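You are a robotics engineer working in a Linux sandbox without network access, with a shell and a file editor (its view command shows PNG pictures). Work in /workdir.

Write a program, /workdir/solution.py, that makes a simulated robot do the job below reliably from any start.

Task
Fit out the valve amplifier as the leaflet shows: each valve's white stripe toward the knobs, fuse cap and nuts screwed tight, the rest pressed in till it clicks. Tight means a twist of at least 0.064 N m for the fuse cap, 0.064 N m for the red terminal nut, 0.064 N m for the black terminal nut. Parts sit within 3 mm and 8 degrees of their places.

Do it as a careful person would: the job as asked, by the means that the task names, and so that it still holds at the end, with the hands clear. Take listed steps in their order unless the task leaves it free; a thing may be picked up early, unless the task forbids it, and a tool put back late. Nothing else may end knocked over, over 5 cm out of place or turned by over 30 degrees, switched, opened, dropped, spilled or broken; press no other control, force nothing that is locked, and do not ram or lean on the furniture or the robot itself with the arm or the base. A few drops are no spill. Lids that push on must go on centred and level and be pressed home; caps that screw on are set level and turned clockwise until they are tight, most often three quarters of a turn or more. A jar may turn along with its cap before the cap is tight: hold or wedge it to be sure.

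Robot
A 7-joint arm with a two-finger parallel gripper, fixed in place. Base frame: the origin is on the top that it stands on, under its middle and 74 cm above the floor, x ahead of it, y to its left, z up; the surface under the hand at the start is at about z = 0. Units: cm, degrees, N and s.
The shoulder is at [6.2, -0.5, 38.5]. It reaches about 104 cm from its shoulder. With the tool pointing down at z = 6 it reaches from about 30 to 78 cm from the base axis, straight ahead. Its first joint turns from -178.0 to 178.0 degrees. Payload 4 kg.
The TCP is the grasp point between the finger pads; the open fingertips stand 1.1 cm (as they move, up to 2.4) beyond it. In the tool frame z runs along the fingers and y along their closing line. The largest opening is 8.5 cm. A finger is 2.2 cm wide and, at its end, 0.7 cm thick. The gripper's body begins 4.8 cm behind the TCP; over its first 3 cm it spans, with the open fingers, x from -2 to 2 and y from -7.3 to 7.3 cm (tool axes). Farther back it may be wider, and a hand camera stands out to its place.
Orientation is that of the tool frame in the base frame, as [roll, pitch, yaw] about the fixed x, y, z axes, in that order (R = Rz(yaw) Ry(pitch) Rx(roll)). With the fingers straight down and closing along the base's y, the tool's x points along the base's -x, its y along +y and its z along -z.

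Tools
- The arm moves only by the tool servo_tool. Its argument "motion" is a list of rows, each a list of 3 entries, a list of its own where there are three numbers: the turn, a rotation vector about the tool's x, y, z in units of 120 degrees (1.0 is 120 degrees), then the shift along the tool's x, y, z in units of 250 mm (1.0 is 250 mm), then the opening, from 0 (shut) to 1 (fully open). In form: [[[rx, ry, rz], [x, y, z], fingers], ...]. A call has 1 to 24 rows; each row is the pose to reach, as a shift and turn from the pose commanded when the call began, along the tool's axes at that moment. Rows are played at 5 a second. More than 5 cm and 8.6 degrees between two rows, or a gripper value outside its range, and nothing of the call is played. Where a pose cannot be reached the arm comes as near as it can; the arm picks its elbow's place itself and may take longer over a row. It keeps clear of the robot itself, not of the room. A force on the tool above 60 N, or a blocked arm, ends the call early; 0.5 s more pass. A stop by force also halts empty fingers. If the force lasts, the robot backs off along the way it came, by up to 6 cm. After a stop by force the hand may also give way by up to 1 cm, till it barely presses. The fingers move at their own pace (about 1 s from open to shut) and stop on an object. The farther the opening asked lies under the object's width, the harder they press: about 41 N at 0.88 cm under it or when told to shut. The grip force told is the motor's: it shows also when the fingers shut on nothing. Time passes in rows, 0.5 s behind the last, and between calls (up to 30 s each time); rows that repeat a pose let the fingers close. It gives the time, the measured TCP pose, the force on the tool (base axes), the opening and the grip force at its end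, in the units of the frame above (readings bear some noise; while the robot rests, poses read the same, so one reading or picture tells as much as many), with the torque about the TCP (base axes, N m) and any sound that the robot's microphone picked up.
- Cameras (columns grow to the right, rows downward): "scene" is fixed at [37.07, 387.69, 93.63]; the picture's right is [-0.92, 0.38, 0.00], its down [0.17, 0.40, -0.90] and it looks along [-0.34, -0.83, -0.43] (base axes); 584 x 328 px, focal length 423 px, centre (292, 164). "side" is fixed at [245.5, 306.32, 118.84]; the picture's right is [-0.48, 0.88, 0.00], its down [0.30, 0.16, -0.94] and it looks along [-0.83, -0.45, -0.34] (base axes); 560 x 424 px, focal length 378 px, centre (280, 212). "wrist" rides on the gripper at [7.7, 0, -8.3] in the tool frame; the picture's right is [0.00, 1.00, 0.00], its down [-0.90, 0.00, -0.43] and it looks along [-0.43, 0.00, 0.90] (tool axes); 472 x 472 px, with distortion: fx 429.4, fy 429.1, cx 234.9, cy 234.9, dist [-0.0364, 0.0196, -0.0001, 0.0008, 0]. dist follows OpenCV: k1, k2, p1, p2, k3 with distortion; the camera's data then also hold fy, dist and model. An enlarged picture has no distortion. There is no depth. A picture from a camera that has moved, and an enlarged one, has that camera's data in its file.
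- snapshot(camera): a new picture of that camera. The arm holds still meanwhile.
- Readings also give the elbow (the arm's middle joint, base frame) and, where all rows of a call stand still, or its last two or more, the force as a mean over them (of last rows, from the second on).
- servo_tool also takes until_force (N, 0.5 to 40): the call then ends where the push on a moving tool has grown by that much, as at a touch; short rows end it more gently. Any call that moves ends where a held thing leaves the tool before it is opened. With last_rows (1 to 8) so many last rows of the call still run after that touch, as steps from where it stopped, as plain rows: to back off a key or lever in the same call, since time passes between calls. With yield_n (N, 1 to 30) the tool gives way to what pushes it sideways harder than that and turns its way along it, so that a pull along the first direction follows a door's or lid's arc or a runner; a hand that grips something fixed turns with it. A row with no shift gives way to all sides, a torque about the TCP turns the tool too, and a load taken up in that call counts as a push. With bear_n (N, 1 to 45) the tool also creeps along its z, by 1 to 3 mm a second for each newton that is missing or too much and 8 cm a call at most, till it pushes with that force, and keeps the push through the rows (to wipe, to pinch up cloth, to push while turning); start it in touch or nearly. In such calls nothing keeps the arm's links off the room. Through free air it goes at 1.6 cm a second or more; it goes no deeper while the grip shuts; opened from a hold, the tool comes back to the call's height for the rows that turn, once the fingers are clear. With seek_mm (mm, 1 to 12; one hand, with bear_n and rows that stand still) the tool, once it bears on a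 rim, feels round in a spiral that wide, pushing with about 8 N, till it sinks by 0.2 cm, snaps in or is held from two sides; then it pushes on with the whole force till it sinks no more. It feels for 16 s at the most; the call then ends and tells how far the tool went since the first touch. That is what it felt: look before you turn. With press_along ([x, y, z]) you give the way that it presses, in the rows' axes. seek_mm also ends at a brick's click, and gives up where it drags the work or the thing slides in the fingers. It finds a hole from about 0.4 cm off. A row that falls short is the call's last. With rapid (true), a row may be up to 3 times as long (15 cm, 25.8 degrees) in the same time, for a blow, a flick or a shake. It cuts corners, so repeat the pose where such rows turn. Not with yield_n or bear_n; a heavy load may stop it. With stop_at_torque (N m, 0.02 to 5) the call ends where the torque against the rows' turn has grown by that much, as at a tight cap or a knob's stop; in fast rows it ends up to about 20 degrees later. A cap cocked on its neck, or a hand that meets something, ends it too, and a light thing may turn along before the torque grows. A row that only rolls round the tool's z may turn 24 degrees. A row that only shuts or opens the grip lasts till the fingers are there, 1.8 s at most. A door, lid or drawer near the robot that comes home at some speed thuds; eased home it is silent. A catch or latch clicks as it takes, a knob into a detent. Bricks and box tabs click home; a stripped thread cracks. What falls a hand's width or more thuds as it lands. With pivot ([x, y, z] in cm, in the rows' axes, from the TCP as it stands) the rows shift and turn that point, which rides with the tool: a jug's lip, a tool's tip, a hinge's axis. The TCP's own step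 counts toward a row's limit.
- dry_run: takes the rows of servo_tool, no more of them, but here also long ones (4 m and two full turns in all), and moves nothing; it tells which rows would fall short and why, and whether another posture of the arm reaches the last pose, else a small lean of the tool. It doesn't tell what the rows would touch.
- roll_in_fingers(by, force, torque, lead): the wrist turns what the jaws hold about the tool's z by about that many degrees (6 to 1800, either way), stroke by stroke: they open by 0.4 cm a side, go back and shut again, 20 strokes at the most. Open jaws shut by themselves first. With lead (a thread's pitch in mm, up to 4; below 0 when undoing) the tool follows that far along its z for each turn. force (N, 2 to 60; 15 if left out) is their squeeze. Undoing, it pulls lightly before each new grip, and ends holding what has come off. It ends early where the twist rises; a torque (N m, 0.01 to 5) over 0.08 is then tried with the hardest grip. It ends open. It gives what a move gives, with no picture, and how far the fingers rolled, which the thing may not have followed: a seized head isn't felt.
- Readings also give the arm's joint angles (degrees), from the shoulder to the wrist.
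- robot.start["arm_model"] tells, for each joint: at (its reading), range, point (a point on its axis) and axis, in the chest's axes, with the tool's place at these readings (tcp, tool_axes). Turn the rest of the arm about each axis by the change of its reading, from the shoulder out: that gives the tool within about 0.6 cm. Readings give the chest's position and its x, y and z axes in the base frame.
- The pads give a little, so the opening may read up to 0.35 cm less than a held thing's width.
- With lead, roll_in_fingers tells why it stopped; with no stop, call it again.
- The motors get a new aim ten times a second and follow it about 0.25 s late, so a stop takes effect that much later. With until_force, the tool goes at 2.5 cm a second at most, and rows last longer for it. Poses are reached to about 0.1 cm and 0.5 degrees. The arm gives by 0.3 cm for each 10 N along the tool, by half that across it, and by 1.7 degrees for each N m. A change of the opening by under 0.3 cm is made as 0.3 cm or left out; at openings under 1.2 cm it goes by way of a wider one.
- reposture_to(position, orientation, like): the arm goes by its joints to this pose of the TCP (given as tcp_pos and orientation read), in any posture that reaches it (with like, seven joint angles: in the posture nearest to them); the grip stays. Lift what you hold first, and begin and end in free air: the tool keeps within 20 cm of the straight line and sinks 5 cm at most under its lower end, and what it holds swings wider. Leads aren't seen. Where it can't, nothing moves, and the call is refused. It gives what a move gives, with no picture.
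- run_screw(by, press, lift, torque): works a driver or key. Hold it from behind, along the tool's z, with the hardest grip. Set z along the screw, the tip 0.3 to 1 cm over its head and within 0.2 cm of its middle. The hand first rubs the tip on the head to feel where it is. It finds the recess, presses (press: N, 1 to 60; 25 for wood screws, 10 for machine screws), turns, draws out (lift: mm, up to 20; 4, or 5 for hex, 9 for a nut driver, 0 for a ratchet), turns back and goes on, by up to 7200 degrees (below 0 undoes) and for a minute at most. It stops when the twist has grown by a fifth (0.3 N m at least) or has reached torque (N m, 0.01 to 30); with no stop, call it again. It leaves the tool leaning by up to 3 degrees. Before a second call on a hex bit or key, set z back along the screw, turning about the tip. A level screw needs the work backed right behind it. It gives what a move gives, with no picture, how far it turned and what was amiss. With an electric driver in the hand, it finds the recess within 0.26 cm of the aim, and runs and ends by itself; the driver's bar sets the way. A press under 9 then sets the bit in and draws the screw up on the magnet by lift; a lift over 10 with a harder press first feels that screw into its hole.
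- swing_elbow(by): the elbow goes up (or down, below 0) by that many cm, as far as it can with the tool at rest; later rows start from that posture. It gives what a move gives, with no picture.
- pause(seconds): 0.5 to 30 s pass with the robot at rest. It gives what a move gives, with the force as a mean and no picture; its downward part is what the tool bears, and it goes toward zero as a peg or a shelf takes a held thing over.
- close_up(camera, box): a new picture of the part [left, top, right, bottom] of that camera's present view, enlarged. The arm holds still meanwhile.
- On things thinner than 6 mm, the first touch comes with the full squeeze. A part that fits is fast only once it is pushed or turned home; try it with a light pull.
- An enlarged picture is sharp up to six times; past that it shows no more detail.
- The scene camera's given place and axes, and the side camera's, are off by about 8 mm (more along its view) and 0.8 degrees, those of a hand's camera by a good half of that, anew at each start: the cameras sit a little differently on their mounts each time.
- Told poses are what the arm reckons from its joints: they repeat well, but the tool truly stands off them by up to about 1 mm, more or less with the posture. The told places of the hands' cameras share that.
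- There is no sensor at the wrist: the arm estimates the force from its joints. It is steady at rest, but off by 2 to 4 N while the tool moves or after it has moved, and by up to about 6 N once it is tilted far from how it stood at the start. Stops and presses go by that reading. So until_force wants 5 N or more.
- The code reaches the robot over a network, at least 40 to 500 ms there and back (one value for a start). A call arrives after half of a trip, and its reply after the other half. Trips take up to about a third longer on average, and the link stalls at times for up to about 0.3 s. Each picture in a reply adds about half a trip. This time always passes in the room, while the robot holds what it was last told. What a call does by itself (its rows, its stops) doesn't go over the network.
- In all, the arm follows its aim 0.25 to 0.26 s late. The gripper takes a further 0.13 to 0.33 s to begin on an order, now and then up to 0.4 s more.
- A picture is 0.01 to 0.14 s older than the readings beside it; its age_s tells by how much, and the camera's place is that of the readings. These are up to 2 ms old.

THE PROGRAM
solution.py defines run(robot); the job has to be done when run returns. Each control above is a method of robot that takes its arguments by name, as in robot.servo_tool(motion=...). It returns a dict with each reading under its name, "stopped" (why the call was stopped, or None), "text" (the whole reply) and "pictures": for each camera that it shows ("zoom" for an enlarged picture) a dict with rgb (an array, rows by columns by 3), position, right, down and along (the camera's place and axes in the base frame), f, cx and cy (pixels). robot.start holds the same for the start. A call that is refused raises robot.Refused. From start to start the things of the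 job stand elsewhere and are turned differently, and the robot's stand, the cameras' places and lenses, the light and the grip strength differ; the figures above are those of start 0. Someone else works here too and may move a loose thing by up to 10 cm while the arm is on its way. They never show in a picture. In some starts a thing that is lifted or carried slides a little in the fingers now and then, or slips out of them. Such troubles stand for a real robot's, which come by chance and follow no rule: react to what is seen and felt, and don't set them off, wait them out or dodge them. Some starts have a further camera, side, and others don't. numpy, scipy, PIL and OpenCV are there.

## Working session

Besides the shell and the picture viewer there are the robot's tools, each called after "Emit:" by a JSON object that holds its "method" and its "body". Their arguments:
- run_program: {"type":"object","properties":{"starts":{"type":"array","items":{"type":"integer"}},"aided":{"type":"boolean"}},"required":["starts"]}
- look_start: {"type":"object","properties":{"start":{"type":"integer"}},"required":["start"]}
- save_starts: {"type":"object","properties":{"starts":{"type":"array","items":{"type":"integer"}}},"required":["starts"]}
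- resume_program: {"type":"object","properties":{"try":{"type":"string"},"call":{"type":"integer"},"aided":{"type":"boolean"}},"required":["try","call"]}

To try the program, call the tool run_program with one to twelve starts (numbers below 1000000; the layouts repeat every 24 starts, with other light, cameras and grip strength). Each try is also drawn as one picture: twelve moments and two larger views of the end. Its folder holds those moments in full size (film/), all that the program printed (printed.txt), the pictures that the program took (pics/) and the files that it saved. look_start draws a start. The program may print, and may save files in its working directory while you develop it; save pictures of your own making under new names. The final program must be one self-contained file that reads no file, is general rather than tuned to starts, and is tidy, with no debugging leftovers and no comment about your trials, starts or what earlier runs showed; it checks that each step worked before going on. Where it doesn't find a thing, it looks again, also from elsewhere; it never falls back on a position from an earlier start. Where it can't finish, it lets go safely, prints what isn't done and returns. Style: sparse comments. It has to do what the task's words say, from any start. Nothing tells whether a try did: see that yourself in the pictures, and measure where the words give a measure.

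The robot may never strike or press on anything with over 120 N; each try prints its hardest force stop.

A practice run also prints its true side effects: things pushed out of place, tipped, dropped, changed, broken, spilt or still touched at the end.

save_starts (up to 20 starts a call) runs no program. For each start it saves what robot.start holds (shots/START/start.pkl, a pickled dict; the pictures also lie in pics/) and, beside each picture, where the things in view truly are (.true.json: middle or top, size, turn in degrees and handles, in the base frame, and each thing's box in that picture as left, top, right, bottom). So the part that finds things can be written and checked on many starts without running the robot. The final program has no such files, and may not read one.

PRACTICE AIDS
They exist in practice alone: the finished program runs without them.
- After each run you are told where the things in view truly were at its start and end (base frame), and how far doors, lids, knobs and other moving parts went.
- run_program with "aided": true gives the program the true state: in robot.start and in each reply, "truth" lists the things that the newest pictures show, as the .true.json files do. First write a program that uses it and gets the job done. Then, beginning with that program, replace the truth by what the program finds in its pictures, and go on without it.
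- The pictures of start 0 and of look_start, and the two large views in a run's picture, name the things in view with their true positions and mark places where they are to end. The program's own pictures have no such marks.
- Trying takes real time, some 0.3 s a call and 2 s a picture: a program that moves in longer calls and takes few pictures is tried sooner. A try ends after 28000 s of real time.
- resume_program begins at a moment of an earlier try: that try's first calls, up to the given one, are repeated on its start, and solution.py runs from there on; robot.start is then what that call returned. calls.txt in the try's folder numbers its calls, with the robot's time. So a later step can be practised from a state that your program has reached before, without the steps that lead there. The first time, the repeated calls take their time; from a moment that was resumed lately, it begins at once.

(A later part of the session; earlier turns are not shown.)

```bash
cd /workdir; cat src/30_view.py src/40_arm.py
```

```text
# ---------------------------------------------------------------- pictures

class View:
    """One undistorted picture of the wrist camera, with the tool's pose and opening at that moment."""

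    def __init__(self, picture, tool, opening, mount):
        self.rgb = picture["rgb"].astype(np.float32)
        axes = np.array([picture["right"], picture["down"], picture["along"]]).T
        self.told = frame(picture["position"], Rotation.from_matrix(axes).as_matrix())
        self.f, self.middle = picture["f"], np.array([picture["cx"], picture["cy"]])
        self.tool, self.opening, self.mount = tool, opening, mount
        self.soft = np.sqrt(cv2.GaussianBlur(self.rgb, (0, 0), .7) + 8)

    @property
    def pose(self):
        return self.told @ twist(self.mount)

    @property
    def eye(self):
        return self.pose[:3, 3]

    def project(self, P, pose=None):
        L = apply(inv(self.pose if pose is None else pose), P)
        return L[..., :2] / np.maximum(L[..., 2:], .1) * self.f + self.middle

    def rays(self, uv):
        flat = (uv - self.middle) / self.f
        return np.concatenate([flat, np.ones_like(flat[..., :1])], -1) @ self.pose[:3, :3].T

    def onto(self, uv, z):
        d = self.rays(uv)
        return self.eye + d * ((z - self.eye[2]) / np.minimum(d[..., 2], -1e-3))[..., None]

    def holds(self, uv, margin=3):
        return ((uv > margin) & (uv < np.array(self.rgb.shape[1::-1]) - 1 - margin)).all(-1)

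    def scale(self, P):
        return self.f / norm(P - self.eye)

    def sample(self, image, uv):
        flat = uv.reshape(-1, 2).astype(np.float32)
        rows = np.resize(flat, (len(flat) // 512 + 1, 512, 2))
        got = cv2.remap(image, rows, None, cv2.INTER_LINEAR, borderMode=cv2.BORDER_REPLICATE)
        return got.reshape(-1, *image.shape[2:])[:len(flat)].reshape(uv.shape[:-1] + image.shape[2:])

    def hand(self):
        return Body(finger_solids(self.opening), self.tool)

    @cached_property
    def shades(self):
        r, g, b = np.moveaxis(np.log(cv2.GaussianBlur(self.rgb, (0, 0), .8) + 6), -1, 0)
        return np.stack([g, r - g, g - b], -1)

    def weigh(self, wood):
        """Rates each pixel from -1 to 1 for each of the colours."""
        shades = self.shades - wood
        plain = np.float32(norm(shades[..., 1:] / [.07, .1]) < 1) + np.float32(1e-4)
        small = cv2.resize(np.dstack([plain * shades[..., 0] * (plain > .5), plain]), None, fx=.125, fy=.125,
                           interpolation=cv2.INTER_AREA)
        small = cv2.GaussianBlur(small, (0, 0), 3 * self.f / self.eye[2] / 8)
        shades[..., 0] -= cv2.resize(small[..., 0] / small[..., 1], self.rgb.shape[1::-1])
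        far = np.stack([(((shades - mean) / spread) ** 2).sum(-1) for mean, spread in SHADES.values()], -1)
        rival = np.minimum(far[..., -1:], 12)
        self.evidence = np.clip(np.dstack([rival - far[..., :-1], 12 - far[..., -1]]) / 8, -1, 1).astype(np.float32)
        # Before a wall, the leaflet or the robot, a colourless pixel proves nothing.
        before = (self.depth < 999)[..., None] & np.isin(COLOURS, ("grey", "black", "silver", "glass"))
        self.evidence[before] = np.minimum(self.evidence[before], 0)

    def silhouette(self, P, grow=0):
        mask = np.zeros(self.rgb.shape[:2], np.uint8)
        P = P[apply(inv(self.pose), P)[:, 2] > 1]
        if len(P) > 2:
            corners = cv2.convexHull(np.int32(self.project(P).round()))
            cv2.fillConvexPoly(mask, corners, 1)
            if grow:
                cv2.polylines(mask, [corners], True, 1, 2 * int(grow) + 1)
        return mask > 0

    def shut_out(self, bodies):
        """Notes how far the hand and the bodies are behind each pixel."""
        h, w = self.rgb.shape[:2]
        rays = unit(self.rays(lattice(np.arange(1.5, w, 4), np.arange(1.5, h, 4))[..., :2]))
        coarse = np.full(rays.shape[:2], 999.)
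        for body in bodies:
            back = inv(body.pose)
            for s in body.solids:
                if isinstance(s, Block):
                    coarse = np.minimum(coarse, s.hit(apply(back, self.eye), rays @ back[:3, :3].T))
        self.depth = cv2.resize(coarse, (w, h), interpolation=cv2.INTER_NEAREST)
        for body in bodies:
            for s in body.solids:
                if isinstance(s, Round):
                    mask = self.silhouette(apply(body.pose, s.hull(1.5)), 1)
                    self.depth[mask] = np.minimum(self.depth[mask], norm(apply(body.pose, s.centre) - self.eye) - 1)
        for s in finger_solids(self.opening) + WRIST[:1]:
            self.depth[self.silhouette(apply(self.tool, s.hull(2)), self.f / 60)] = 0

    def read(self, P):
        """The row and column of each point, and whether it shows there."""
        uv = self.project(P)
        inside = self.holds(uv, 1)
        column, row = np.moveaxis(np.int32(uv * inside[..., None] + .5), -1, 0)
        return row, column, inside & (self.depth[row, column] > norm(P - self.eye) - .4)

    def steps_across(self, uv, normal, reach):
        """Offsets and heights of the three sharpest colour steps along each normal."""
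        t = np.arange(-np.ceil(reach) - 2, np.ceil(reach) + 2.1, .5)
        aside = normal[:, ::-1] * [-1, 1]
        line = uv[:, None] + t[:, None] * normal[:, None]
        colour = sum(self.sample(self.soft, line + k * aside[:, None]) for k in (-2, -1, 0, 1, 2)) / 5
        change = colour[:, 4:] - colour[:, :-4]
        g = norm(2 * change - change.mean(-1, keepdims=True))
        a, b, c = g[:, :-2], g[:, 1:-1], g[:, 2:]
        height = np.where((b > a) & (b >= c) & (b > .25), b, 0)
        place = t[3:-3] + .25 * (a - c) / np.minimum(a - 2 * b + c, -1e-6)
        best = np.argsort(-height, axis=1)[:, :3]
        return np.take_along_axis(place, best, 1), np.take_along_axis(height, best, 1)


def outline(view, solids, pose, others, step):
    """The visible edge points of the solids, in their own frame, with their places and normals in the picture."""
    eye = apply(inv(pose), view.eye)
    P, D = map(np.vstack, zip(*[s.edges(eye, step) for s in solids]))
    W = apply(pose, P)
    uv = view.project(W)
    seen = view.holds(uv)
    if seen.any():
        seen[seen] = ~hidden(W[seen], view.eye, [Body(solids, pose), view.hand(), *others])
    along = unit(view.project(apply(pose, P + .01 * D)) - uv)
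    return P[seen], uv[seen], along[seen, ::-1] * [1, -1]


def fit_edges(solids, pose, views, pivot, loose, reach, others=(), step=.2):
    """Moves pose till the solids' edges lie on edges in the views.

    loose tells how far it may shift along and turn about the axes of the frame pivot.
    Gives the pose and the share of the visible edge that was met.
    """
    x, loose = np.zeros(6), np.asarray(loose, float)
    own = inv(pivot) @ pose
    share = 0.
    for width in np.geomspace(reach, .06, 4):
        now, found = pivot @ twist(x) @ own, []
        for view in views:
            P, uv, normal = outline(view, solids, now, others, step)
            if len(P):
                px = view.scale(now[:3, 3])
                found.append((view, P, uv, normal, px, *view.steps_across(uv, normal, max(2, 1.5 * width * px))))
        if sum(len(f[1]) for f in found) < 8:
            return pose, 0.
        for tight in (1, .8, .65, .5):
            poses = pivot @ np.array([twist(x + d) for d in np.vstack([np.zeros(6), np.eye(6) * 1e-3])]) @ own
            H, g, met = np.diag(1 / loose ** 2), -x / loose ** 2, []
            for view, P, uv, normal, px, place, height in found:
                moved = ((view.project(apply(poses, P)) - uv) * normal).sum(-1) / px
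                miss = place / px - moved[0][:, None]
                sigma = max(width * tight, .6 / px)
                w = np.minimum(height, 2.5) * np.exp(-.5 * (miss / sigma) ** 2)
                w /= w.sum(1, keepdims=True) + .3
                J = (moved[1:] - moved[0]) * 1e3
                H += (J * w.sum(1)) @ J.T / (4 * sigma ** 2)
                g += J @ (w * miss).sum(1) / (4 * sigma ** 2)
                met.append(((np.abs(miss) < max(.05, 1 / px)) & (height > .4)).any(1))
            x = x + np.linalg.solve(H, g)
            share = np.hstack(met).mean()
    return pivot @ twist(x) @ own, share


# ---------------------------------------------------------------- the arm

def raised(T, height):
    return frame(np.multiply.outer(height, EZ)) @ T


def between(A, B, steps):
    """Poses in even steps from A (left out) to B, along a straight line."""
    D = inv(A) @ B
    way = np.r_[D[:3, 3], rotvec(D[:3, :3])]
    return [A @ twist(way * k / steps) for k in range(1, steps + 1)]


class Arm:
    def __init__(self, start):
        model = start["arm_model"]
        chest = frame(start["chest position"], np.array(start["chest axes"]).T)
        self.zero, (self.low, self.high) = np.array(model["at"]), np.array(model["range"]).T
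        self.points, self.axes = apply(chest, model["point"]), unit(model["axis"] @ chest[:3, :3].T)
        self.tool = chest @ frame(model["tcp"], Rotation.from_matrix(np.array(model["tool_axes"]).T).as_matrix())
        self.shoulder = np.array([*self.points[0, :2], self.points[1, 2]])
        self.lengths = norm(np.diff([*self.points[1::2], self.tool[:3, 3]], axis=0))

    def forward(self, q):
        """The tool's pose, and a point and the direction of each joint's axis."""
        R, t, points, axes = np.tile(np.eye(3), (len(q), 1, 1)), 0, [], []
        for point, axis, change in zip(self.points, self.axes, (q - self.zero).T):
            points.append(R @ point + t)
            axes.append(R @ axis)
            R = R @ rot(axis, change)
            t = points[-1] - R @ point
        return frame(t, R) @ self.tool, np.stack(points, 1), np.stack(axes, 1)

    def follow(self, q, T):
        """The postures that reach T from q with the least change, and whether they are within the limits."""
        for last in (False, False, False, True):
            now, points, axes = self.forward(q)
            D = T[..., :3, :3] @ np.swapaxes(now[:, :3, :3], 1, 2)
            miss = np.hstack([(T[..., :3, 3] - now[:, :3, 3]) / 30, (D - np.swapaxes(D, 1, 2))[:, [2, 0, 1], [1, 2, 0]] / 2])
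            if last:
                return q, (norm(miss) < .005) & (self.slack(q) > 0)
            J = np.concatenate([np.cross(axes, now[:, None, :3, 3] - points) / 30, axes], 2)
            q = q + np.degrees(J @ np.linalg.solve(np.swapaxes(J, 1, 2) @ J + 5e-4 * np.eye(6), miss[..., None]))[..., 0]

    def slack(self, q):
        return (np.minimum(q - self.low, self.high - q) - [8, 4, 8, 2, 8, 4, 8]).min(-1)

    def postures(self, T):
        """Postures for the tool poses T, with the index of the pose that each one reaches."""
        upper, fore, hand = self.lengths
        k, swivel = (a.ravel() for a in np.meshgrid(np.arange(len(T)), np.radians(np.arange(-60, 61, 15))))
        wrist = T[k, :3, 3] - hand * T[k, :3, 2] - self.shoulder
        c = np.clip((upper ** 2 + norm(wrist) ** 2 - fore ** 2) / (2 * upper * norm(wrist)), -1, 1)[:, None]
        out = unit(wrist)
        up = unit(EZ - out * out[:, 2:])
        a = c * out + np.sqrt(1 - c * c) * (np.cos(swivel)[:, None] * up + np.sin(swivel)[:, None] * np.cross(up, out))
        q1, q2 = heading(a), angle(a, EZ)
        M = rot(EZ, q1) @ rot(EY, q2)
        b = np.einsum("nji,nj->ni", M, wrist - upper * a)
        q3, q4 = -heading(b), angle(b, EZ)
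        N = np.swapaxes(M @ rot(EZ, -q3) @ rot(EY, q4), 1, 2) @ T[k, :3, :3] @ np.diag([-1, -1, 1])
        q = np.stack([q1, q2, q3, q4, -heading(N[:, :, 2]), angle(N[:, :, 2], EZ), -heading(N[:, 2] * [-1, 1, 1])], 1)
        q = np.vstack([q, q * [1, -1, 1, 1, 1, 1, 1] + [180, 0, 180, 0, 0, 0, 0]])
        q = wrap(np.vstack([q, q * [1, 1, 1, 1, 1, -1, 1] + [0, 0, 0, 0, 180, 0, 180]]))
        keep = (self.slack(q) > -2) & np.tile(np.abs(c[:, 0]) < 1, 4)
        k = np.tile(k, 4)[keep]
        q, good = self.follow(q[keep], T[k])
        return k[good], q[good]

    def strain(self, q):
        """Grows with a low elbow and with joints near their limits."""
        _, points, _ = self.forward(q)
        out = unit(points[:, 5] - self.shoulder)
        elbow = points[:, 3] - self.shoulder
        swivel = angle(elbow - out * (elbow * out).sum(1)[:, None], EZ - out * out[:, 2:])
        return (swivel / 45) ** 2 + np.maximum(0, 1 - self.slack(q) / 12) ** 2

    def balls(self, q):
        """The tool's pose, and balls that hold the links."""
        T, points, axes = self.forward(q)
        elbow, wrist = points[:, 3], points[:, 5]
        middles = [elbow + t * (wrist - elbow) for t in (.2, .4, .6, .8)]
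        middles += [points[:, j] + side * 3.2 * axes[:, j] for j in (3, 5) for side in (-1, 1)]
        return T, np.stack(middles, 1), np.array([6.] * 4 + [7.] * 2 + [6.] * 2)


class Driver:
    """Moves the robot about the world without touching it."""

    def __init__(self, robot, world):
        self.robot, self.world, self.arm = robot, world, Arm(robot.start)
        self.note(robot.start)
        self.asked, self.held, self.heard = self.opening, None, ""
        self.mount = np.zeros(6)
        self.first = View(robot.start["pictures"]["wrist"], self.tool, self.opening, self.mount)
        self.camera = inv(self.tool) @ self.first.told

    def note(self, reply):
        self.tool = frame(reply["tcp_pos"], Rotation.from_euler("xyz", reply["orientation"], degrees=True).as_matrix())
        self.q, self.opening = np.array(reply["joint angles"], float), reply["opening"]
        self.force, self.torque = np.array(reply["contact_force"]), np.array(reply["ft_torque"])
        return reply

    def rows(self, poses, openings=None, **options):
        """Plays poses as steps from the measured pose. Tells whether a stop that was asked for ended the call."""
        openings = [self.asked] * len(poses) if openings is None else openings
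        steps = inv(self.tool) @ np.array(poses)
        motion = [[(rotvec(D[:3, :3]) / 120).tolist(), (D[:3, 3] / 25).tolist(), float(np.clip(w / OPEN, 0, 1))]
                  for D, w in zip(steps, openings)]
        reply = self.note(self.robot.servo_tool(motion=motion, **options))
        self.asked = openings[-1]
        self.heard += str(reply.get("heard") or "")
        if reply["stopped"] and "was asked" not in reply["stopped"]:
            raise Trouble(reply["stopped"])
        return bool(reply["stopped"])

    def line(self, T, step=3.5, **options):
        D = inv(self.tool) @ T
        count = int(max(norm(D[:3, 3]) / step, norm(rotvec(D[:3, :3])) / 7)) + 1
        return self.rows(between(self.tool, T, min(count, 23)) + [T], **options)

    def settle(self, T):
        for _ in range(3):
            self.line(T)
            D = inv(self.tool) @ T
            if norm(D[:3, 3]) < .05 and norm(rotvec(D[:3, :3])) < .3:
                return

    def grip(self, opening):
        self.rows([self.tool] * 2, [opening] * 2)

    def room(self, q, opening=None):
        """The spare room round the arm, the hand and what it holds, in each of the postures."""
        T, middles, radii = self.arm.balls(q)
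        P, margins = hand_balls(round(opening or self.opening, 1))
        if self.held:
            load = apply(self.held.grasp, self.held.kind.hull)
            P, margins = np.vstack([P, load]), np.r_[margins, np.full(len(load), .3)]
        return np.minimum(self.world.room(middles, radii), self.world.room(apply(T, P), margins))

    def routes(self, goal):
        yield [goal]
        ends = np.array([self.q, goal])
        for height in (5, 10, 18, 28):
            high, good = self.arm.follow(ends, raised(self.arm.forward(ends)[0], height / 2))
            high, good = self.arm.follow(high, raised(self.arm.forward(ends)[0], height))
            high = np.where(good[:, None], high, ends)
            yield [high[0], goal]
            yield [high[1], goal]
            yield [*high, goal]
        rng = np.random.default_rng(0)
        for spread in np.linspace(10, 50, 60):
            via = high[0] + rng.uniform(.2, .8, 7) * (high[1] - high[0]) + rng.normal(0, spread, 7)
            if self.arm.slack(via) > 0:
                yield [high[0], via, high[1], goal]

    def route(self, goal):
        ends = np.array([self.q, goal])
        need = min(1.5, self.room(ends).min() - .2)
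        floor = min(20, self.arm.forward(ends)[0][:, 2, 3].min()) - 1.5
        for stops in self.routes(goal):
            q = np.vstack([spaced(a, b, 2.) for a, b in zip([self.q, *stops], stops)])
            if self.arm.forward(q)[0][:, 2, 3].min() > floor and all(
                    self.room(q[k::4]).min() > need for k in range(min(4, len(q)))):
                return stops

    def swing(self, goal):
        """Goes straight in joint space, in pieces that bend little."""
        T = self.arm.forward(np.linspace(self.q, goal, 15))[0]
        P = T[:, :3, 3]
        if norm(P - np.linspace(P[0], P[-1], 15)).max() > 12 or P[:, 2].min() < min(P[0, 2], P[-1, 2]) - 3:
            self.swing((self.q + goal) / 2)
            return self.swing(goal)
        if np.abs(goal - self.q).max() > .5:
            turns = Rotation.from_matrix(T[-1, :3, :3]).as_euler("xyz", degrees=True)
            reply = self.note(self.robot.reposture_to(position=P[-1].tolist(), orientation=turns.tolist(), like=goal.tolist()))
            if reply["stopped"]:
                raise Trouble(reply["stopped"])

    def travel(self, goals):
        """Goes to the first of the postures that can be reached and gives its index."""
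        for k, goal in enumerate(goals[:8]):
            try:
                for stop in (stops := self.route(goal)) or ():
                    self.swing(stop)
                if stops:
                    return k
            except self.robot.Refused:
                pass
        raise Trouble("no free way there")

    def effort(self, q):
        return self.arm.strain(q) + np.abs(q - self.q) @ [1, 1, 1, 1, .5, .7, .4] / 150

    def picture(self, point=None, span=None):
        """A picture of the whole view, or enlarged to span cm round point."""
        size = np.array(self.first.rgb.shape[1::-1])
        half, middle = size / 2, size / 2
        if point is not None:
            pose = self.tool @ self.camera
            half = np.clip(span / 2 * self.first.f / norm(point - pose[:3, 3]), size / 10, half)
            middle = np.clip(self.first.project(point, pose), half, size - half)
        reply = self.robot.close_up(camera="wrist", box=[*(middle - half).tolist(), *(middle + half).tolist()])
        return View(reply["pictures"]["zoom"], self.tool, self.opening, self.mount)

    def aim(self, point, distance, ways, costs=0., rolled=False):
        """Puts the camera at that distance from point, in one of the ways (unit vectors), and gives the way taken."""
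        if not self.held and self.asked < OPEN and self.room(self.q[None], OPEN)[0] > 0:
            self.grip(OPEN)
        right = unit(np.cross(ways, [1, .01, .01]))
        axes = np.stack([right, np.cross(right, ways), -ways], -1)
        eyes = frame(point + distance * ways, axes)[:, None] @ turn(EZ, np.arange(0, 360, 30))
        tools = eyes.reshape(-1, 4, 4) @ inv(self.camera)
        k, q = self.arm.postures(tools)
        cost = self.effort(q) + 3 * rolled * (angle(tools[k, :3, 1], self.tool[:3, 1]) < 70)
        k //= 12
        blind = np.array([hidden(point[None], point + distance * w, self.world.bodies(loose=False))[0] for w in ways])
        order = np.argsort(cost + (costs + 20 * blind)[k])
        for batch in np.array_split(order, len(order) // 24 + 1)[:12]:
            free = batch[self.room(q[batch]) > 1] if len(batch) else batch
            if len(free):
                return ways[k[free[self.travel(q[free])]]]
        raise Trouble("no place to look from")
```

```bash
cd /workdir; cat src/50_world.py src/60_find.py
```

```text
# ---------------------------------------------------------------- the bench

CELL = .4


class Clutter:
    """Low things on the bench that are no parts, as a map of cells."""
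    HEIGHT = 1.7

    def __init__(self, cells):
        self.cells, self.taken = cells, np.zeros(cells.shape[:2], bool)
        self.origin, self.axes = cells[0, 0], np.array([cells[1, 0], cells[0, 1]]) - cells[0, 0]
        self.mark(self.taken, self.taken)

    def mark(self, where, taken):
        self.taken = cv2.morphologyEx(np.uint8(np.where(where, taken, self.taken)), cv2.MORPH_OPEN, np.ones((2, 2))) > 0
        self.gap = np.minimum(distance_transform_edt(~self.taken) - distance_transform_edt(self.taken), 40) * CELL - CELL / 2

    def distance(self, P):
        at = (P - self.origin) @ self.axes.T / CELL ** 2
        aside = map_coordinates(self.gap, np.moveaxis(at, -1, 0), order=1, mode="nearest")
        above = P[..., 2] - self.HEIGHT
        return np.minimum(np.maximum(aside, above), 0) + np.hypot(np.maximum(aside, 0), np.maximum(above, 0))


class World:
    """What is known to stand on the bench. Till the amplifier is found, all of it counts as tall."""

    def __init__(self):
        self.amp = self.leaflet = self.holder = self.clutter = self.wood = self.cells = self.open_bench = None
        self.walls, self.parts, self.explored = Body([Block((14, -100, 0), (100, 100, 24))]), [], False

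    def furnish(self, amp):
        self.amp, self.leaflet = Body(CHASSIS, amp), Body(LEAFLET, amp @ frame((0, 27.35, 0)))
        self.fence(42, 37)

    def fence(self, right, back):
        """The walls, and the end of the bench where other work lies."""
        amp = self.amp.pose
        self.walls = Body([Block((right, -150, 0), (right + 20, 150, 200)), Block((-150, back, 0), (150, back + 20, 200)),
                           Block((-150, -50, 0), (-62, back, 28))], amp)
        self.cells = apply(amp, lattice(np.arange(-58, 50, CELL), np.arange(-40, 45, CELL))) * [1, 1, 0]
        self.open_bench = (self.fixed(self.cells + .3 * EZ) > .3) & (STAND.distance(self.cells + 8.5 * EZ) > -1)
        self.clutter = Clutter(self.cells)

    def bodies(self, loose=True):
        fixed = [b for b in (STAND, self.walls, self.amp, self.leaflet, self.holder) if b]
        return fixed + [p for p in self.parts if loose or p.seat]

    def distance(self, P, reach, skip=None, floor=True):
        d = np.minimum(P[..., 2] - (0 if self.explored else 11) if floor else np.full(P.shape[:-1], np.inf), reach)
        low, high = np.array([(P[..., k].min(initial=999), P[..., k].max(initial=-999)) for k in range(3)]).T
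        for body in self.bodies():
            middle = apply(body.pose, body.centre)
            if body is not skip and norm(np.clip(middle, low, high) - middle) < norm(body.extent) + reach:
                d = np.minimum(d, body.distance(P, reach))
        return d

    def fixed(self, P):
        return np.min([b.distance(P) for b in self.bodies(loose=False) if b is not self.holder], 0)

    def room(self, P, margins, skip=None):
        return (self.distance(P, np.max(margins) + 2, skip) - margins).min(-1)

    def at(self, x, y, z=0.):
        return apply(self.amp.pose, (x, y, z))


def slanted(slant, headings):
    """Unit vectors that lean from straight up toward the headings."""
    return np.atleast_2d(rot(EZ, headings) @ rot(EY, slant) @ EZ)


def from_above(slant=15):
    ways = np.vstack([EZ, slanted(slant, np.arange(0, 360, 60)), slanted(2 * slant, np.arange(0, 360, 45))])
    return ways, angle(ways, EZ) / 12


def spot_amplifier(view):
    """The likeliest poses of the amplifier, by the pattern of light and dark on its top."""
    P = lattice(np.arange(-19, 19.1, .5), np.arange(-12, 12.1, .5), DECK - .1)
    pattern = np.full(P.shape[:2], .4, np.float32)
    for solid, shade in zip(CHASSIS, [.65] + [.3] * 2 + [.85] * 5 + [.45] * 2 + [.15]):
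        pattern[solid.distance(P + .15 * EZ * (solid is not CHASSIS[0])) < 0] = shade
    pattern = cv2.GaussianBlur(pattern, (0, 0), 1)
    P = lattice(np.arange(-50, 50, .5), np.arange(-50, 50, .5), 6.5)
    blue, middle, found = cv2.GaussianBlur(view.rgb[..., 2], (0, 0), 2), view.onto(view.middle, 0), []
    for yaw in range(0, 360, 3):
        T = frame(middle, rot(EZ, yaw))
        uv = view.project(apply(T, P))
        flat = np.where(view.holds(uv), view.sample(blue, uv), np.median(blue))
        match = cv2.matchTemplate(flat + np.float32(np.indices(flat.shape).sum(0) % 2 * 6), pattern, cv2.TM_CCOEFF_NORMED)
        _, best, _, (x, y) = cv2.minMaxLoc(match)
        found.append((best, T @ frame(P[y + 24, x + 38] * [1, 1, 0])))
    return [T for _, T in sorted(found, key=lambda f: -f[0])[:4]]


def socket_marks(view, amp, reach):
    """The middles of the free sockets, in the amplifier's frame and as their holes show in the picture."""
    marks = []
    for holes in HOLES.reshape(-1, 4, 3):
        P = apply(amp, holes)
        uv, px = view.project(P), view.scale(P[0])
        if view.holds(uv, (reach + .5) * px).all() and not hidden(P, view.eye, [view.hand()]).any():
            grey = np.log(view.rgb.mean(-1) + 10)
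            dark = cv2.GaussianBlur(grey, (0, 0), .4 * px) - cv2.GaussianBlur(grey, (0, 0), .13 * px)
            shift = np.zeros(2)
            for span in (reach * px, .1 * px):
                shifts = shift + lattice(*[np.linspace(-span, span, 31)] * 2)[..., :2].reshape(-1, 2)
                depth = view.sample(dark, uv + shifts[:, None])
                best = (depth.mean(1) + depth.min(1)).argmax() if span > .1 * px else depth.mean(1).argmax()
                shift = shifts[best]
            if depth[best].min() > .08:
                marks.append((holes.mean(0), view.project(P.mean(0)) + shift))
    return marks


def find_amplifier(drive):
    """Its pose, and the view that shows it."""
    for x, y in ((33, 3), (45, 22), (40, -15), (55, 0), (22, 32)):
        drive.aim(np.array([x, y, 6.]), 55, *from_above())
        view = drive.picture()
        for pose in spot_amplifier(view):
            pose, share = fit_edges(CHASSIS, pose, [view], pose, [2, 2, .01, .01, .01, 4], 1.2, step=.4)
            if share > .4 and len(socket_marks(view, pose, .4)) >= 2:
                return pose, view
    raise Trouble("the amplifier isn't in sight")


def fit_mount(amp, mount, views, reach):
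    """How the camera sits on its mount, and the amplifier's pose, that agree best with the sockets in the views."""
    shots = [(view, *map(np.array, zip(*marks))) for view in views if (marks := socket_marks(view, amp, reach))]

    def posed(x):
        return amp @ twist([*x[6:9], 0, 0, x[9]])

    def misses(x):
        out = [x[:6] / [.4, .4, .7, .5, .5, .5], x[6:10] / 2, [posed(x)[2, 3] / .04], x[10:] / .04]
        for (view, P, uv), sag in zip(shots, x[10:].reshape(-1, 3)):
            W = apply(posed(x), P) + sag
            out.append((view.project(W, view.told @ twist(x[:6])) - uv).ravel() / view.scale(W[0]) / .015)
        return np.hstack(out)

    x = least_squares(misses, np.r_[mount, np.zeros(4 + 3 * len(shots))], loss="soft_l1", f_scale=2).x
    return posed(x), x[:6], len(shots)


def calibrate(drive, views):
    amp = drive.world.amp
    for x, distance, slant, way in ((0, 30, 0, 0), (-3, 28, 30, 200), (0, 22, 20, 70), (6, 20, 8, 180),
                                    (-3, 18, 5, 0), (-5, 21, 25, 250), (-7, 19, 25, 180)):
        amp.pose, drive.mount[:], _ = fit_mount(amp.pose, drive.mount, views, 1.5 if len(views) < 4 else .6)
        ways = slanted(slant, way + heading(amp.pose[:3, 0]) + np.array([0, 30, -30, 60, -60]))
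        with suppress(Trouble):
            drive.aim(drive.world.at(x, -.4, 7), distance, ways, np.arange(5) * .2, rolled=True)
            views.append(drive.picture())
    for reach in (.6, .3):
        amp.pose, drive.mount[:], used = fit_mount(amp.pose, drive.mount, views, reach)
    if used < 4:
        raise Trouble("the sockets aren't in sight")


def survey(drive, slant=0):
    """Pictures of the whole bench: from above, or aslant, which shows upright parts best."""
    if slant:
        places = [(-34, 12, 44), (-38, 0, 40), (-28, -16, 42), (30, 18, 42), (28, -6, 40)]
        ways = slanted(slant, np.arange(0, 360, 30))
        costs = angle(ways, -drive.world.amp.pose[:3, 1]) / 60
    else:
        places = [(4, 12, 42), (28, 22, 40), (32, 4, 36), (31, -17, 36), (12, -9, 36), (-8, -18, 38), (-27, -23, 40),
                  (-46, -16, 40), (-27, -2, 38), (-49, 4, 38), (-45, 23, 40), (-26, 23, 40), (-12, 13, 32)]
        ways, costs = from_above()
    views = []
    for x, y, distance in places:
        with suppress(Trouble):
            drive.aim(drive.world.at(x, y, 2), distance - 2, ways, costs)
            views.append(drive.picture())
    return views
# ---------------------------------------------------------------- finding the parts

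def wood_shade(views, world):
    P = apply(world.amp.pose, lattice(np.arange(-50, 40.), np.arange(-30, 34.)).reshape(-1, 3))
    seen = []
    for view in views:
        view.shut_out(world.bodies())
        row, column, shows = view.read(P)
        seen.append(view.shades[row[shows], column[shows]])
    return np.median(np.vstack(seen), 0)


def rating(views, P):
    """The evidence for each colour at the points, as a mean over the views that show them, and how many do."""
    total, count = np.zeros(P.shape[:-1] + (len(COLOURS),)), np.zeros(P.shape[:-1])
    for view in views:
        row, column, shows = view.read(P)
        total[shows] += view.evidence[row[shows], column[shows]]
        count += shows
    return total / np.maximum(count, 1)[..., None], count


def likeness(skin, poses, views):
    """How well the colours of a skin show at each of the poses, from -1 to 1."""
    total, weight = np.zeros(len(poses)), np.full(len(poses), skin.weights.sum() / 30)
    middles = apply(poses, skin.middle)
    for view in views:
        near = view.holds(view.project(middles), -2 * view.scale(middles)[:, None])
        if near.any():
            W = apply(poses[near], skin.points)
            N, back = skin.normals @ np.swapaxes(poses[near, :3, :3], 1, 2), unit(view.eye - W)
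            facing = (N * back).sum(-1)
            row, column, shows = view.read(W)
            w = skin.weights * np.maximum(facing - .3, 0) * shows
            if skin.shiny:
                w *= np.where(2 * facing * N[..., 2] < back[..., 2], .15, 1)
            total[near] += (w * view.evidence[row, column, skin.paint]).sum(1)
            weight[near] += w.sum(1)
    return total / weight


def climb(skin, pose, views, step, swing):
    """Shifts and turns pose on the bench till the skin shows best; swing is degrees for each cm of step."""
    moves = np.array([twist([x, y, 0, 0, 0, 0]) for x in (0, -1, 1) for y in (0, -1, 1)])
    while step > .1:
        pivot = frame(apply(pose, skin.middle))
        spins = turn(EZ, step * swing * np.array([0, -1, 1] if swing else [0]))
        tries = (pivot @ frame(step * moves[:, None, :3, 3]) @ spins @ inv(pivot) @ pose).reshape(-1, 4, 4)
        scores = likeness(skin, tries, views)
        best = scores.argmax()
        if scores[best] < scores[0] + .003:
            step /= 2
        pose = tries[best]
    return pose, scores[best]


def candidates(kind, tilt, cells, views, world):
    """Likely poses of a part that stands (tilt 0) or lies (90) on one of the cells."""
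    rest = kind.rest(tilt)
    colours = [kind.solids[0].colour] if tilt == 90 else kind.colours
    key = apply(rest, kind.solids[0].centre if tilt == 90 else EZ * kind.height * .85)
    cells = cells[::2, ::2] if kind.radius > 1.4 else cells
    cells = cells[rating(views, cells + EZ * key[2])[0][..., [COLOURS.index(c) for c in colours]].max(-1) > .1]
    spins = np.arange(0, 360, 20) if tilt == 90 else np.arange(0, 1 if kind.round else 90, 15)
    poses = (frame(cells)[:, None] @ turn(EZ, spins) @ rest).reshape(-1, 4, 4)
    if len(poses):
        poses = poses[world.fixed(apply(poses, np.outer([.2, .5, .8], EZ * kind.height))).min(1) > .3 * kind.radius]
    scores = np.hstack([likeness(kind.skin, some, views) for some in np.array_split(poses, len(poses) // 1500 + 1)])
    found = []
    while len(found) < 6 and len(poses) and scores.max() > -.1:
        pose = poses[scores.argmax()]
        found.append(Part(kind, *climb(kind.skin, pose, views, .5, 12 * (len(spins) > 1))))
        scores[norm(apply(poses, kind.solids[0].centre) - apply(pose, kind.solids[0].centre)) < 1.6 * kind.radius] = -1
    return [p for p in found if world.fixed(apply(p.pose, kind.hull)).min() > -.8]


def explain(views, body):
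    for view in views:
        for s in body.solids:
            view.evidence[view.silhouette(apply(body.pose, s.hull(.8)), .12 * view.scale(body.pose[:3, 3]))] = -.01


def detect(views, cells, kinds, world):
    """The parts on the cells. The one that explains the most goes first and hides its pixels from the rest."""
    parts = []
    for tall in (True, False):
        found = [part for kind in kinds if (kind.height > 4) == tall
                 for tilt in ((0, 90) if kind.round and tall else (0,)) for part in candidates(kind, tilt, cells, views, world)]
        while found := [p for p in found if p.score > .3]:
            best = max(found, key=lambda p: p.score * p.kind.skin.area ** .25)
            parts.append(best)
            explain(views, best)
            found = [p for p in found if p is not best and best.distance(apply(p.pose, p.kind.hull)).min() > -.5]
            for p in found:
                if norm(p.middle - best.middle) < 20:
                    p.score = likeness(p.kind.skin, p.pose[None], views)[0]
    return parts


def find_fixtures(world, views):
    """Places the walls, the leaflet and the valve holder, which stand round the amplifier."""
    amp = world.amp.pose
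    ends = []
    for strip in (lattice(np.arange(-15, 30.), np.arange(30, 70, .5))[..., [1, 0, 2]],
                  lattice(np.arange(-50, -25.), np.arange(25, 65, .5))):
        rates, count = rating(views, apply(amp, strip))
        wooden = np.where(count > 0, rates[..., -1], -.2).mean(1)
        ends.append(strip[np.cumsum(wooden).argmax(), 0])
    world.fence(ends[0][0], ends[1][1])
    pose = world.leaflet.pose
    tries = [fit_edges(LEAFLET[:1], pose @ frame((x, y, 0)), views, pose, [1.5, 1.5, .01, .01, .01, 3], .8, step=.7)
             for x in (0, -2, 2) for y in (0, -1.5)]
    world.leaflet.pose = max(tries, key=lambda t: t[1])[0]


def find_holder(world, views):
    """Finds the holder by its pits, which are dark spots in wood."""
    dark, count = np.zeros((2, *world.open_bench.shape))
    for view in views:
        grey, px = view.shades[..., 0], view.f / view.eye[2]
        row, column, shows = view.read(world.cells + 1.6 * EZ)
        dark += shows * (cv2.GaussianBlur(grey, (0, 0), 1.5 * px) - cv2.GaussianBlur(grey, (0, 0), .4 * px))[row, column]
        count += shows
    wooden = cv2.blur(np.float32(rating(views, world.cells + 1.6 * EZ)[0][..., -1] > 0), (11, 11))
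    dark = np.sqrt(np.maximum(dark, 0) / np.maximum(count, 1)) * world.open_bench * (wooden > .5)
    best = 0, None
    for yaw in range(-60, 61, 3):
        shifts = np.int32((PITS @ rot(EZ, yaw).T / CELL).round())
        score = sum(np.roll(dark, (-y, -x), (0, 1)) for x, y, _ in shifts)
        if score.max() > best[0]:
            best = score.max(), frame(world.cells.reshape(-1, 3)[score.argmax()], world.amp.pose[:3, :3] @ rot(EZ, yaw))
    if best[0] > 1.2:
        pose, share = fit_edges(HOLDER, best[1], views, best[1], [.6, .6, .003, .01, .01, 3], .6, world.parts, .4)
        if share > .25:
            world.holder = Body(HOLDER, pose)
            if not any(p.kind is FUSE for p in world.parts):
                world.parts.append(Part(FUSE, pose @ frame(FUSE_PIT), 1))


def rate(world, views):
    for view in views:
        view.shut_out([body for body in world.bodies(loose=False) if body is not world.holder])
        view.weigh(world.wood)
    if world.holder:
        explain(views, Body(HOLDER[1:], world.holder.pose))


def rescan(world, views, middle, radius):
    """Brings the loose parts and the clutter round middle up to date."""
    rate(world, views)
    world.parts = [p for p in world.parts if p.seat or p.kind is FUSE or norm((p.middle - middle)[:2]) > radius
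                   or rating(views, p.middle[None] + EZ * p.kind.radius)[1][0] == 0]
    for part in world.parts:
        explain(views, part)
    seen = (rating(views, world.cells + EZ)[1] > 0) & (norm(world.cells - middle * [1, 1, 0]) < radius + 5)
    seen &= world.open_bench
    found = detect(views, np.where(seen[..., None], world.cells, -1000), [k for k in KINDS if k is not FUSE], world)
    world.parts += [f for f in found if all(p.distance(f.middle[None])[0] > .3 for p in world.parts)]
    world.clutter.mark(seen, rating(views, world.cells + .8 * EZ)[0][..., -1] < -.3)
```

```bash
cd /workdir; cat src/62_look.py src/65_plan.py
```

```text
# ---------------------------------------------------------------- close looks

def refit(world, part, views, shift, lift, tip):
    """Fits the part's edges; it may shift along the bench, lift from it and tip by about so much."""
    if 45 < part.tilt < 135:
        loose = [lift, shift, shift, 12 * shift, tip, .01]
    else:
        loose = [shift, shift, lift, tip, tip, .01 if part.kind.round else 12 * shift]
    others = [b for b in world.bodies() if b is not part and b is not world.walls and b.distance(part.middle[None], 15) < 15]
    others = [b for b in others if not isinstance(b, Part) or norm(b.middle - part.middle) > 1]
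    pivot = part.pose @ frame(EZ * part.kind.height / 2)
    step = np.clip(part.kind.radius / 8, .08, .25)
    part.pose, share = fit_edges(part.solids, part.pose, views, pivot, loose, min(shift, .6 * part.kind.radius), others, step)
    return share


def measure(world, part, views):
    """Fits the part freely and then, if it seems to rest on a level top, as resting there."""
    kind = part.kind
    share = refit(world, part, views, .5, .5, 3 if kind.height > 4 and kind.round else .01)
    tilt = 90 * round(part.tilt / 90)
    rest = turn(EZ, heading(part.pose[:3, 2] if tilt == 90 else part.pose[:3, 0]) + 180 * (tilt == 180)) @ kind.rest(tilt)
    offset = part.middle - apply(rest, EZ * kind.height / 2)
    level = min((0, .4, 1.6, DECK) if kind.keyed and tilt == 0 else (0, 1.6, DECK), key=lambda z: abs(z - offset[2]))
    if abs(level - offset[2]) < .3 and angle(rest[:3, 2], part.pose[:3, 2]) < 3:
        part.pose = frame([*offset[:2], level]) @ rest
        share = refit(world, part, views, .15, .02, .5 if kind.keyed and tilt == 90 else .01)
    return share


def look_at(drive, point, along=None):
    """Views of a place from above and aslant, the second along a line if one is given."""
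    ways = slanted(50, np.arange(0, 360, 15))
    costs = 0 if along is None else (90 - np.abs(angle(ways * [1, 1, 0], along) - 90)) / 8
    ways, costs = np.vstack([ways, unit(ways + .45 * EZ)]), np.r_[costs + np.zeros(24), costs + np.full(24, 2)]
    views = []
    for options in (from_above(), (ways, costs)):
        with suppress(Trouble):
            drive.aim(point, 24, *options)
            views.append(drive.picture(point, 19))
    if not views:
        raise Trouble("no place to look from")
    rescan(drive.world, views, point, 5)
    return views


def turned_over(part):
    return part.pose @ frame(EZ * part.kind.height, rot(EY, 180))


def tell_ends(part, views):
    """Turns a shield end for end if need be: only its top has the small hole."""
    signs = []
    for sign, pose in ((1, part.pose), (-1, turned_over(part))):
        end = apply(pose, EZ * part.kind.height)
        facing = [view for view in views if unit(view.eye - end) @ pose[:3, 2] > .25]
        if facing:
            share = fit_edges(SHIELD_HOLE, pose, facing, frame(end), [.06] * 3 + [.01] * 3, .12, step=.1)[1]
            signs.append(sign * (share - .55))
    if sum(signs) < 0:
        part.pose = turned_over(part)
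    return abs(sum(signs)) > .1


def stripe_angle(part, view):
    """Where round its axis a valve's stripe shows, as a turn from where it is thought to be."""
    turns = np.arange(-180, 180.)
    out = rot(EZ, turns) @ -EY
    P = apply(part.pose, out[:, None] * (part.solids[0].r[0] + .02) + np.outer(np.linspace(1.5, 3.2, 9), EZ))
    white = np.median(np.log(view.sample(view.rgb, view.project(P))[..., :2].min(-1) + 10), 1)
    facing = angle(out, apply(inv(part.pose), view.eye) * [1, 1, 0])
    core = np.mean([np.roll(white, k) for k in range(-3, 4)], 0)
    rise = np.where(facing < 62, core - np.maximum(np.roll(core, 13), np.roll(core, -13)), 0)
    if rise.max() > .3:
        near = (rise.argmax() + np.arange(-13, 14)) % 360
        weights = np.clip(white[near] - (core[near[13]] - .6 * rise.max()), 0, .3 * rise.max())
        return turns[near[13]] + np.average(np.arange(-13, 14), weights=weights), facing[near[13]]


def find_stripe(drive, part, views):
    """Walks round an upright valve till its stripe shows from the front, and turns its frame to match."""
    base, headings = apply(part.pose, 2.4 * EZ), np.arange(0, 360, 15)
    view, seen, hint = views[-1], [], None
    for _ in range(6):
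        seen.append(heading(view.eye - base))
        copy = Part(part.kind, part.pose)
        refit(drive.world, copy, [view], .1, .05, .01)
        if found := stripe_angle(copy, view):
            part.pose = part.pose @ turn(EZ, found[0])
            if found[1] < (25 if hint is None else 45):
                part.keyed = True
                return
            hint = heading(-part.pose[:3, 1])
        if hint is None:
            costs = -np.minimum(np.abs(wrap(headings[:, None] - seen)).min(1), 110) / 15
        else:
            costs = np.abs(wrap(headings - hint)) / 8
        ways = np.vstack([slanted(55, headings), slanted(40, headings)])
        others = [p for p in drive.world.parts if p is not part]
        costs = np.r_[costs, costs + 1.5] + [20 * hidden(base[None], base + 22 * way, others)[0] for way in ways]
        drive.aim(base, 22, ways, costs)
        view = drive.picture(part.middle, part.kind.height + 2)


def examine(drive, guess):
    """Looks closely where a part is thought to be and gives it as it is, or None."""
    world, kind = drive.world, guess.kind
    views = look_at(drive, guess.middle, guess.pose[:3, 2] if kind is SHIELD and 45 < guess.tilt < 135 else None)
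    near = [p for p in world.parts if not p.seat and p.kind in (kind, LOOKALIKES.get(kind))]
    part = min(near, key=lambda p: norm(p.middle - guess.middle), default=None)
    if not part or norm(part.middle - guess.middle) > 3:
        return None
    rivals = [part]
    if part.kind in LOOKALIKES:
        rivals.append(Part(LOOKALIKES[part.kind], part.pose, part.score))
    if kind is COVER:
        rivals.append(Part(kind, part.pose @ turn(EZ, 90), part.score))
    shares = [measure(world, rival, views) for rival in rivals]
    world.parts.remove(part)
    part = rivals[np.argmax(shares)]
    if max(shares) < .3:
        return None
    world.parts.append(part)
    part.checked = True
    if part.kind is not kind or kind is SHIELD and not tell_ends(part, views):
        return None
    if kind.keyed and part.tilt < 10:
        find_stripe(drive, part, views)
    return part


def move_amplifier(world, pose):
    for part in world.parts:
        if part.seat:
            part.pose = pose @ inv(world.amp.pose) @ part.pose
    world.amp.pose = pose


def sight_amplifier(drive):
    """The amplifier's pose as it shows from here, which takes in the arm's error in this posture."""
    world, view = drive.world, drive.picture()
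    others = [p for p in world.parts if p.seat] + [STAND, drive.held]
    pivot = frame(drive.held.middle * [1, 1, 0] + DECK * EZ)
    pose, share = fit_edges(CHASSIS, world.amp.pose, [view], pivot, [.1, .1, .03, .01, .01, .1], .3, others)
    if share < .25:
        raise Trouble("the amplifier isn't where it was")
    return pose
# ---------------------------------------------------------------- choosing a grip

Hold = namedtuple("Hold", "cost tool width")
Stance = namedtuple("Stance", "cost tool opening rise posture")
Plan = namedtuple("Plan", "cost hold taking leaving goal")
CLEAR = 13.5
# Ways to come down: how much wider than the part, how far to one side of it, and a cost.
GAPES = [(2.2, 0, 0), (1.2, 0, .4), (.6, 0, 1.5), (2.2, .75, 3), (2.2, -.75, 3)]


@cache
def holds(kind):
    """The grips on a part, as the tool's pose in its frame; they lean about the closing line."""
    if kind.height > 4:
        depths, leans = {1.5: 0, .9: .6, .45: 2, .1: 7, -.3: 14}, np.array([0, 10, 20, 30, 45, 60, 70, 80, 90, 105, 120, 135])
    else:
        depths, leans = {.65: 0, .4: .5, .15: 1.2}, np.array([0, 10, 18, 24, 30, 37, 45, 60, 90])
    asides, spins = (0, -.4, .4) if kind.thread else (0,), (0,) if kind.round else (0, 90)
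    found = []
    for (k, height), depth, lean, aside, spin in product(enumerate(kind.holds), depths, {*leans, *-leans}, asides, spins):
        width = kind.width(height, spin)
        tool = frame(EZ * height, rot(EZ, spin) @ rot(EY, 180 + lean)) @ frame((aside, 0, depth - tip(width)))
        P, margins = hand_balls(round(width, 1))
        if (Body(kind.solids).distance(apply(tool, P)) > 2 * margins - .3).all():
            found.append(Hold(1.5 * k + depths[depth] + 2 * abs(aside) + .3 * (lean < 0), tool, width))
    return found


def crowding(world, tools, opening, rises, part, skip):
    """Grows as the hand, on its way down to each of the tool poses, comes near things; infinite where it touches."""
    P, margins = hand_balls(round(opening, 1))
    W = apply(raised(tools[:, None], np.array(rises)), P)
    spare = world.distance(W, 1.3, skip) - margins
    cost = (np.maximum(1 - spare / .7, 0) ** 2).sum(2).max(1) / 6
    cost += 1.5 * np.maximum(.25 - world.clutter.distance(W[:, 0]), 0).sum(1)
    if part:
        spare = np.minimum(spare, part.distance(W, 1.3) - margins)
    return np.where(spare.min((1, 2)) > 0, cost, np.inf)


def hold_tools(part, hold, ease):
    """The tool's pose at each spin of the hold about the part's axis, and a cost for leaning by more than ease."""
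    tools = part.pose @ turn(EZ, part.kind.spins) @ hold.tool
    lean, roll = angle(tools[:, :3, 2], -EZ), 90 - angle(tools[:, :3, 1], EZ)
    return tools, np.where((lean < 92) & (np.abs(roll) < 40), (lean / ease) ** 2 + (roll / 18) ** 2, np.inf)


def stances(drive, part, hold, ease, skip):
    """The best way to come down on the part with the hold, for each of its spins."""
    world, arm = drive.world, drive.arm
    middles, leaning = hold_tools(part, hold, ease)
    tools, costs, openings = middles.copy(), np.full(len(middles), np.inf), np.zeros(len(middles))
    closed = {}
    for wider, aside, extra in GAPES if part is skip else GAPES[:3]:
        shifted, opening = middles @ frame(aside * EY), min(hold.width + wider, OPEN)
        k = np.nonzero(leaning + extra < costs)[0]
        if len(k) and aside not in closed:
            closed[aside] = leaning.copy()
            closed[aside][k] += crowding(world, shifted[k], hold.width, [0], None, skip)
        if len(k) and len(k := k[closed[aside][k] + extra < costs[k]]):
            cost = closed[aside][k] + extra + crowding(world, shifted[k], opening, [0, 1.5, 3.5, 6, 9], part, skip)
            k, cost = k[cost < costs[k]], cost[cost < costs[k]]
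            tools[k], costs[k], openings[k] = shifted[k], cost, opening
    found = [Stance(np.inf, *[None] * 4)] * len(tools)
    left = np.nonzero(costs < np.inf)[0]
    k, q = arm.postures(tools[left]) if len(left) else (left, None)
    if len(k):
        k, total = left[k], costs[left[k]] + arm.strain(q)
        lowest = apply(tools[k], hand_balls(round(hold.width, 1))[0])[..., 2].min(1)
        lowest = np.minimum(lowest, apply(part.pose, part.kind.hull)[:, 2].min())
        rise = max(CLEAR, part.kind.entry + 2.5) - lowest
        good = world.room(*arm.balls(q)[1:]) > 0
        for share, extra in ((.2, np.inf), (.45, 6), (.7, 3), (1, 0)):
            q, fine = arm.follow(q, raised(tools[k], share * rise))
            good &= fine & (world.room(*arm.balls(q)[1:]) > 0)
            cost = np.where(good & (lowest + share * rise > apply(part.pose, part.kind.hull)[:, 2].max() * (share < 1)),
                            total + extra + drive.effort(q) / 4, np.inf)
            for n in np.nonzero(cost < np.inf)[0]:
                if cost[n] < found[k[n]].cost:
                    found[k[n]] = Stance(cost[n], tools[k[n]], openings[k[n]], share * rise[n], q[n])
    return found


def plan(drive, part, goals, fitting, limit=np.inf):
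    """The cheapest grip that takes the part to one of the goals, if it costs less than limit."""
    kind, best, takings = part.kind, None, {}
    ease = 22 if fitting else 50
    options = [(hold.cost + hold_tools(part, hold, 50)[1].min(), hold) for hold in holds(kind)]
    options = [(cost + hold_tools(goal, hold, ease)[1].min(), hold, goal) for cost, hold in options for goal in goals]
    for least, hold, goal in sorted(options, key=lambda option: option[0]):
        if least + (2 if best else 0) >= limit:
            break
        if id(hold) not in takings:
            takings[id(hold)] = stances(drive, part, hold, 50, part)
        taking = takings[id(hold)]
        if hold.cost + min(s.cost for s in taking) >= limit:
            continue
        leaving = stances(drive, goal, hold, ease, part)
        first, second = (np.array([s.cost for s in ends]) for ends in (taking, leaving))
        if fitting and kind.thread:
            second += sum(np.roll(second == np.inf, k) * (3, 1, .3)[abs(k) - 1] for k in (-3, -2, -1, 1, 2, 3))
        costs = hold.cost + first[:, None] + second
        if fitting and kind.keyed:
            # The glass has flats, and the jaws hold it best on those.
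            costs = np.where(np.eye(len(costs)), costs + .7 * (kind.spins % 36 != 0), np.inf)
        a, b = np.unravel_index(costs.argmin(), costs.shape)
        if costs[a, b] < limit:
            limit, best = costs[a, b], Plan(costs[a, b], hold, taking[a], leaving[b], goal)
    return best


def open_spots(world, skip):
    """Places on the bench with much room round them, at an easy reach."""
    cells = apply(world.amp.pose, lattice(np.arange(-52, 36, 2), np.arange(-32, 32, 2)).reshape(-1, 3)) * [1, 1, 0]
    room = np.minimum(world.distance(cells + EZ, 9, skip, floor=False), world.clutter.distance(cells + EZ) + 1)
    worth = room + world.distance(cells + 12 * EZ, 20, skip, floor=False) / 4 - np.abs(norm(cells - 6 * EX) - 45) / 8
    spots = []
    for k in np.argsort(-worth):
        if len(spots) < 3 and room[k] > 5 and all(norm(cells[k] - spot) > 8 for spot in spots):
            spots.append(cells[k])
    return spots


def detour(drive, part):
    """A way to set the part down in the open, upright if it can be."""
    kind, spots, lying = part.kind, open_spots(drive.world, part), []
    for spot in spots[:2] if part.tilt > 45 else ():
        # Its top has to point to where the hand has room to lean.
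        ways = slanted(55, np.arange(0, 360, 30))
        room = drive.world.distance(spot + ways[:, None] * np.arange(8, 33, 4)[:, None], 12, part, floor=False).min(1)
        room -= np.abs(norm((spot + 30 * ways - 6 * EX)[:, :2]) - 55) / 10
        lying += [Part(kind, frame(spot) @ turn(EZ, heading(way)) @ kind.rest(90)) for way in ways[np.argsort(-room)[:2]]]
    upright = plan(drive, part, [Part(kind, frame(spot)) for spot in spots], False)
    return plan(drive, part, lying, False, upright.cost - 7 if upright else np.inf) or upright
```

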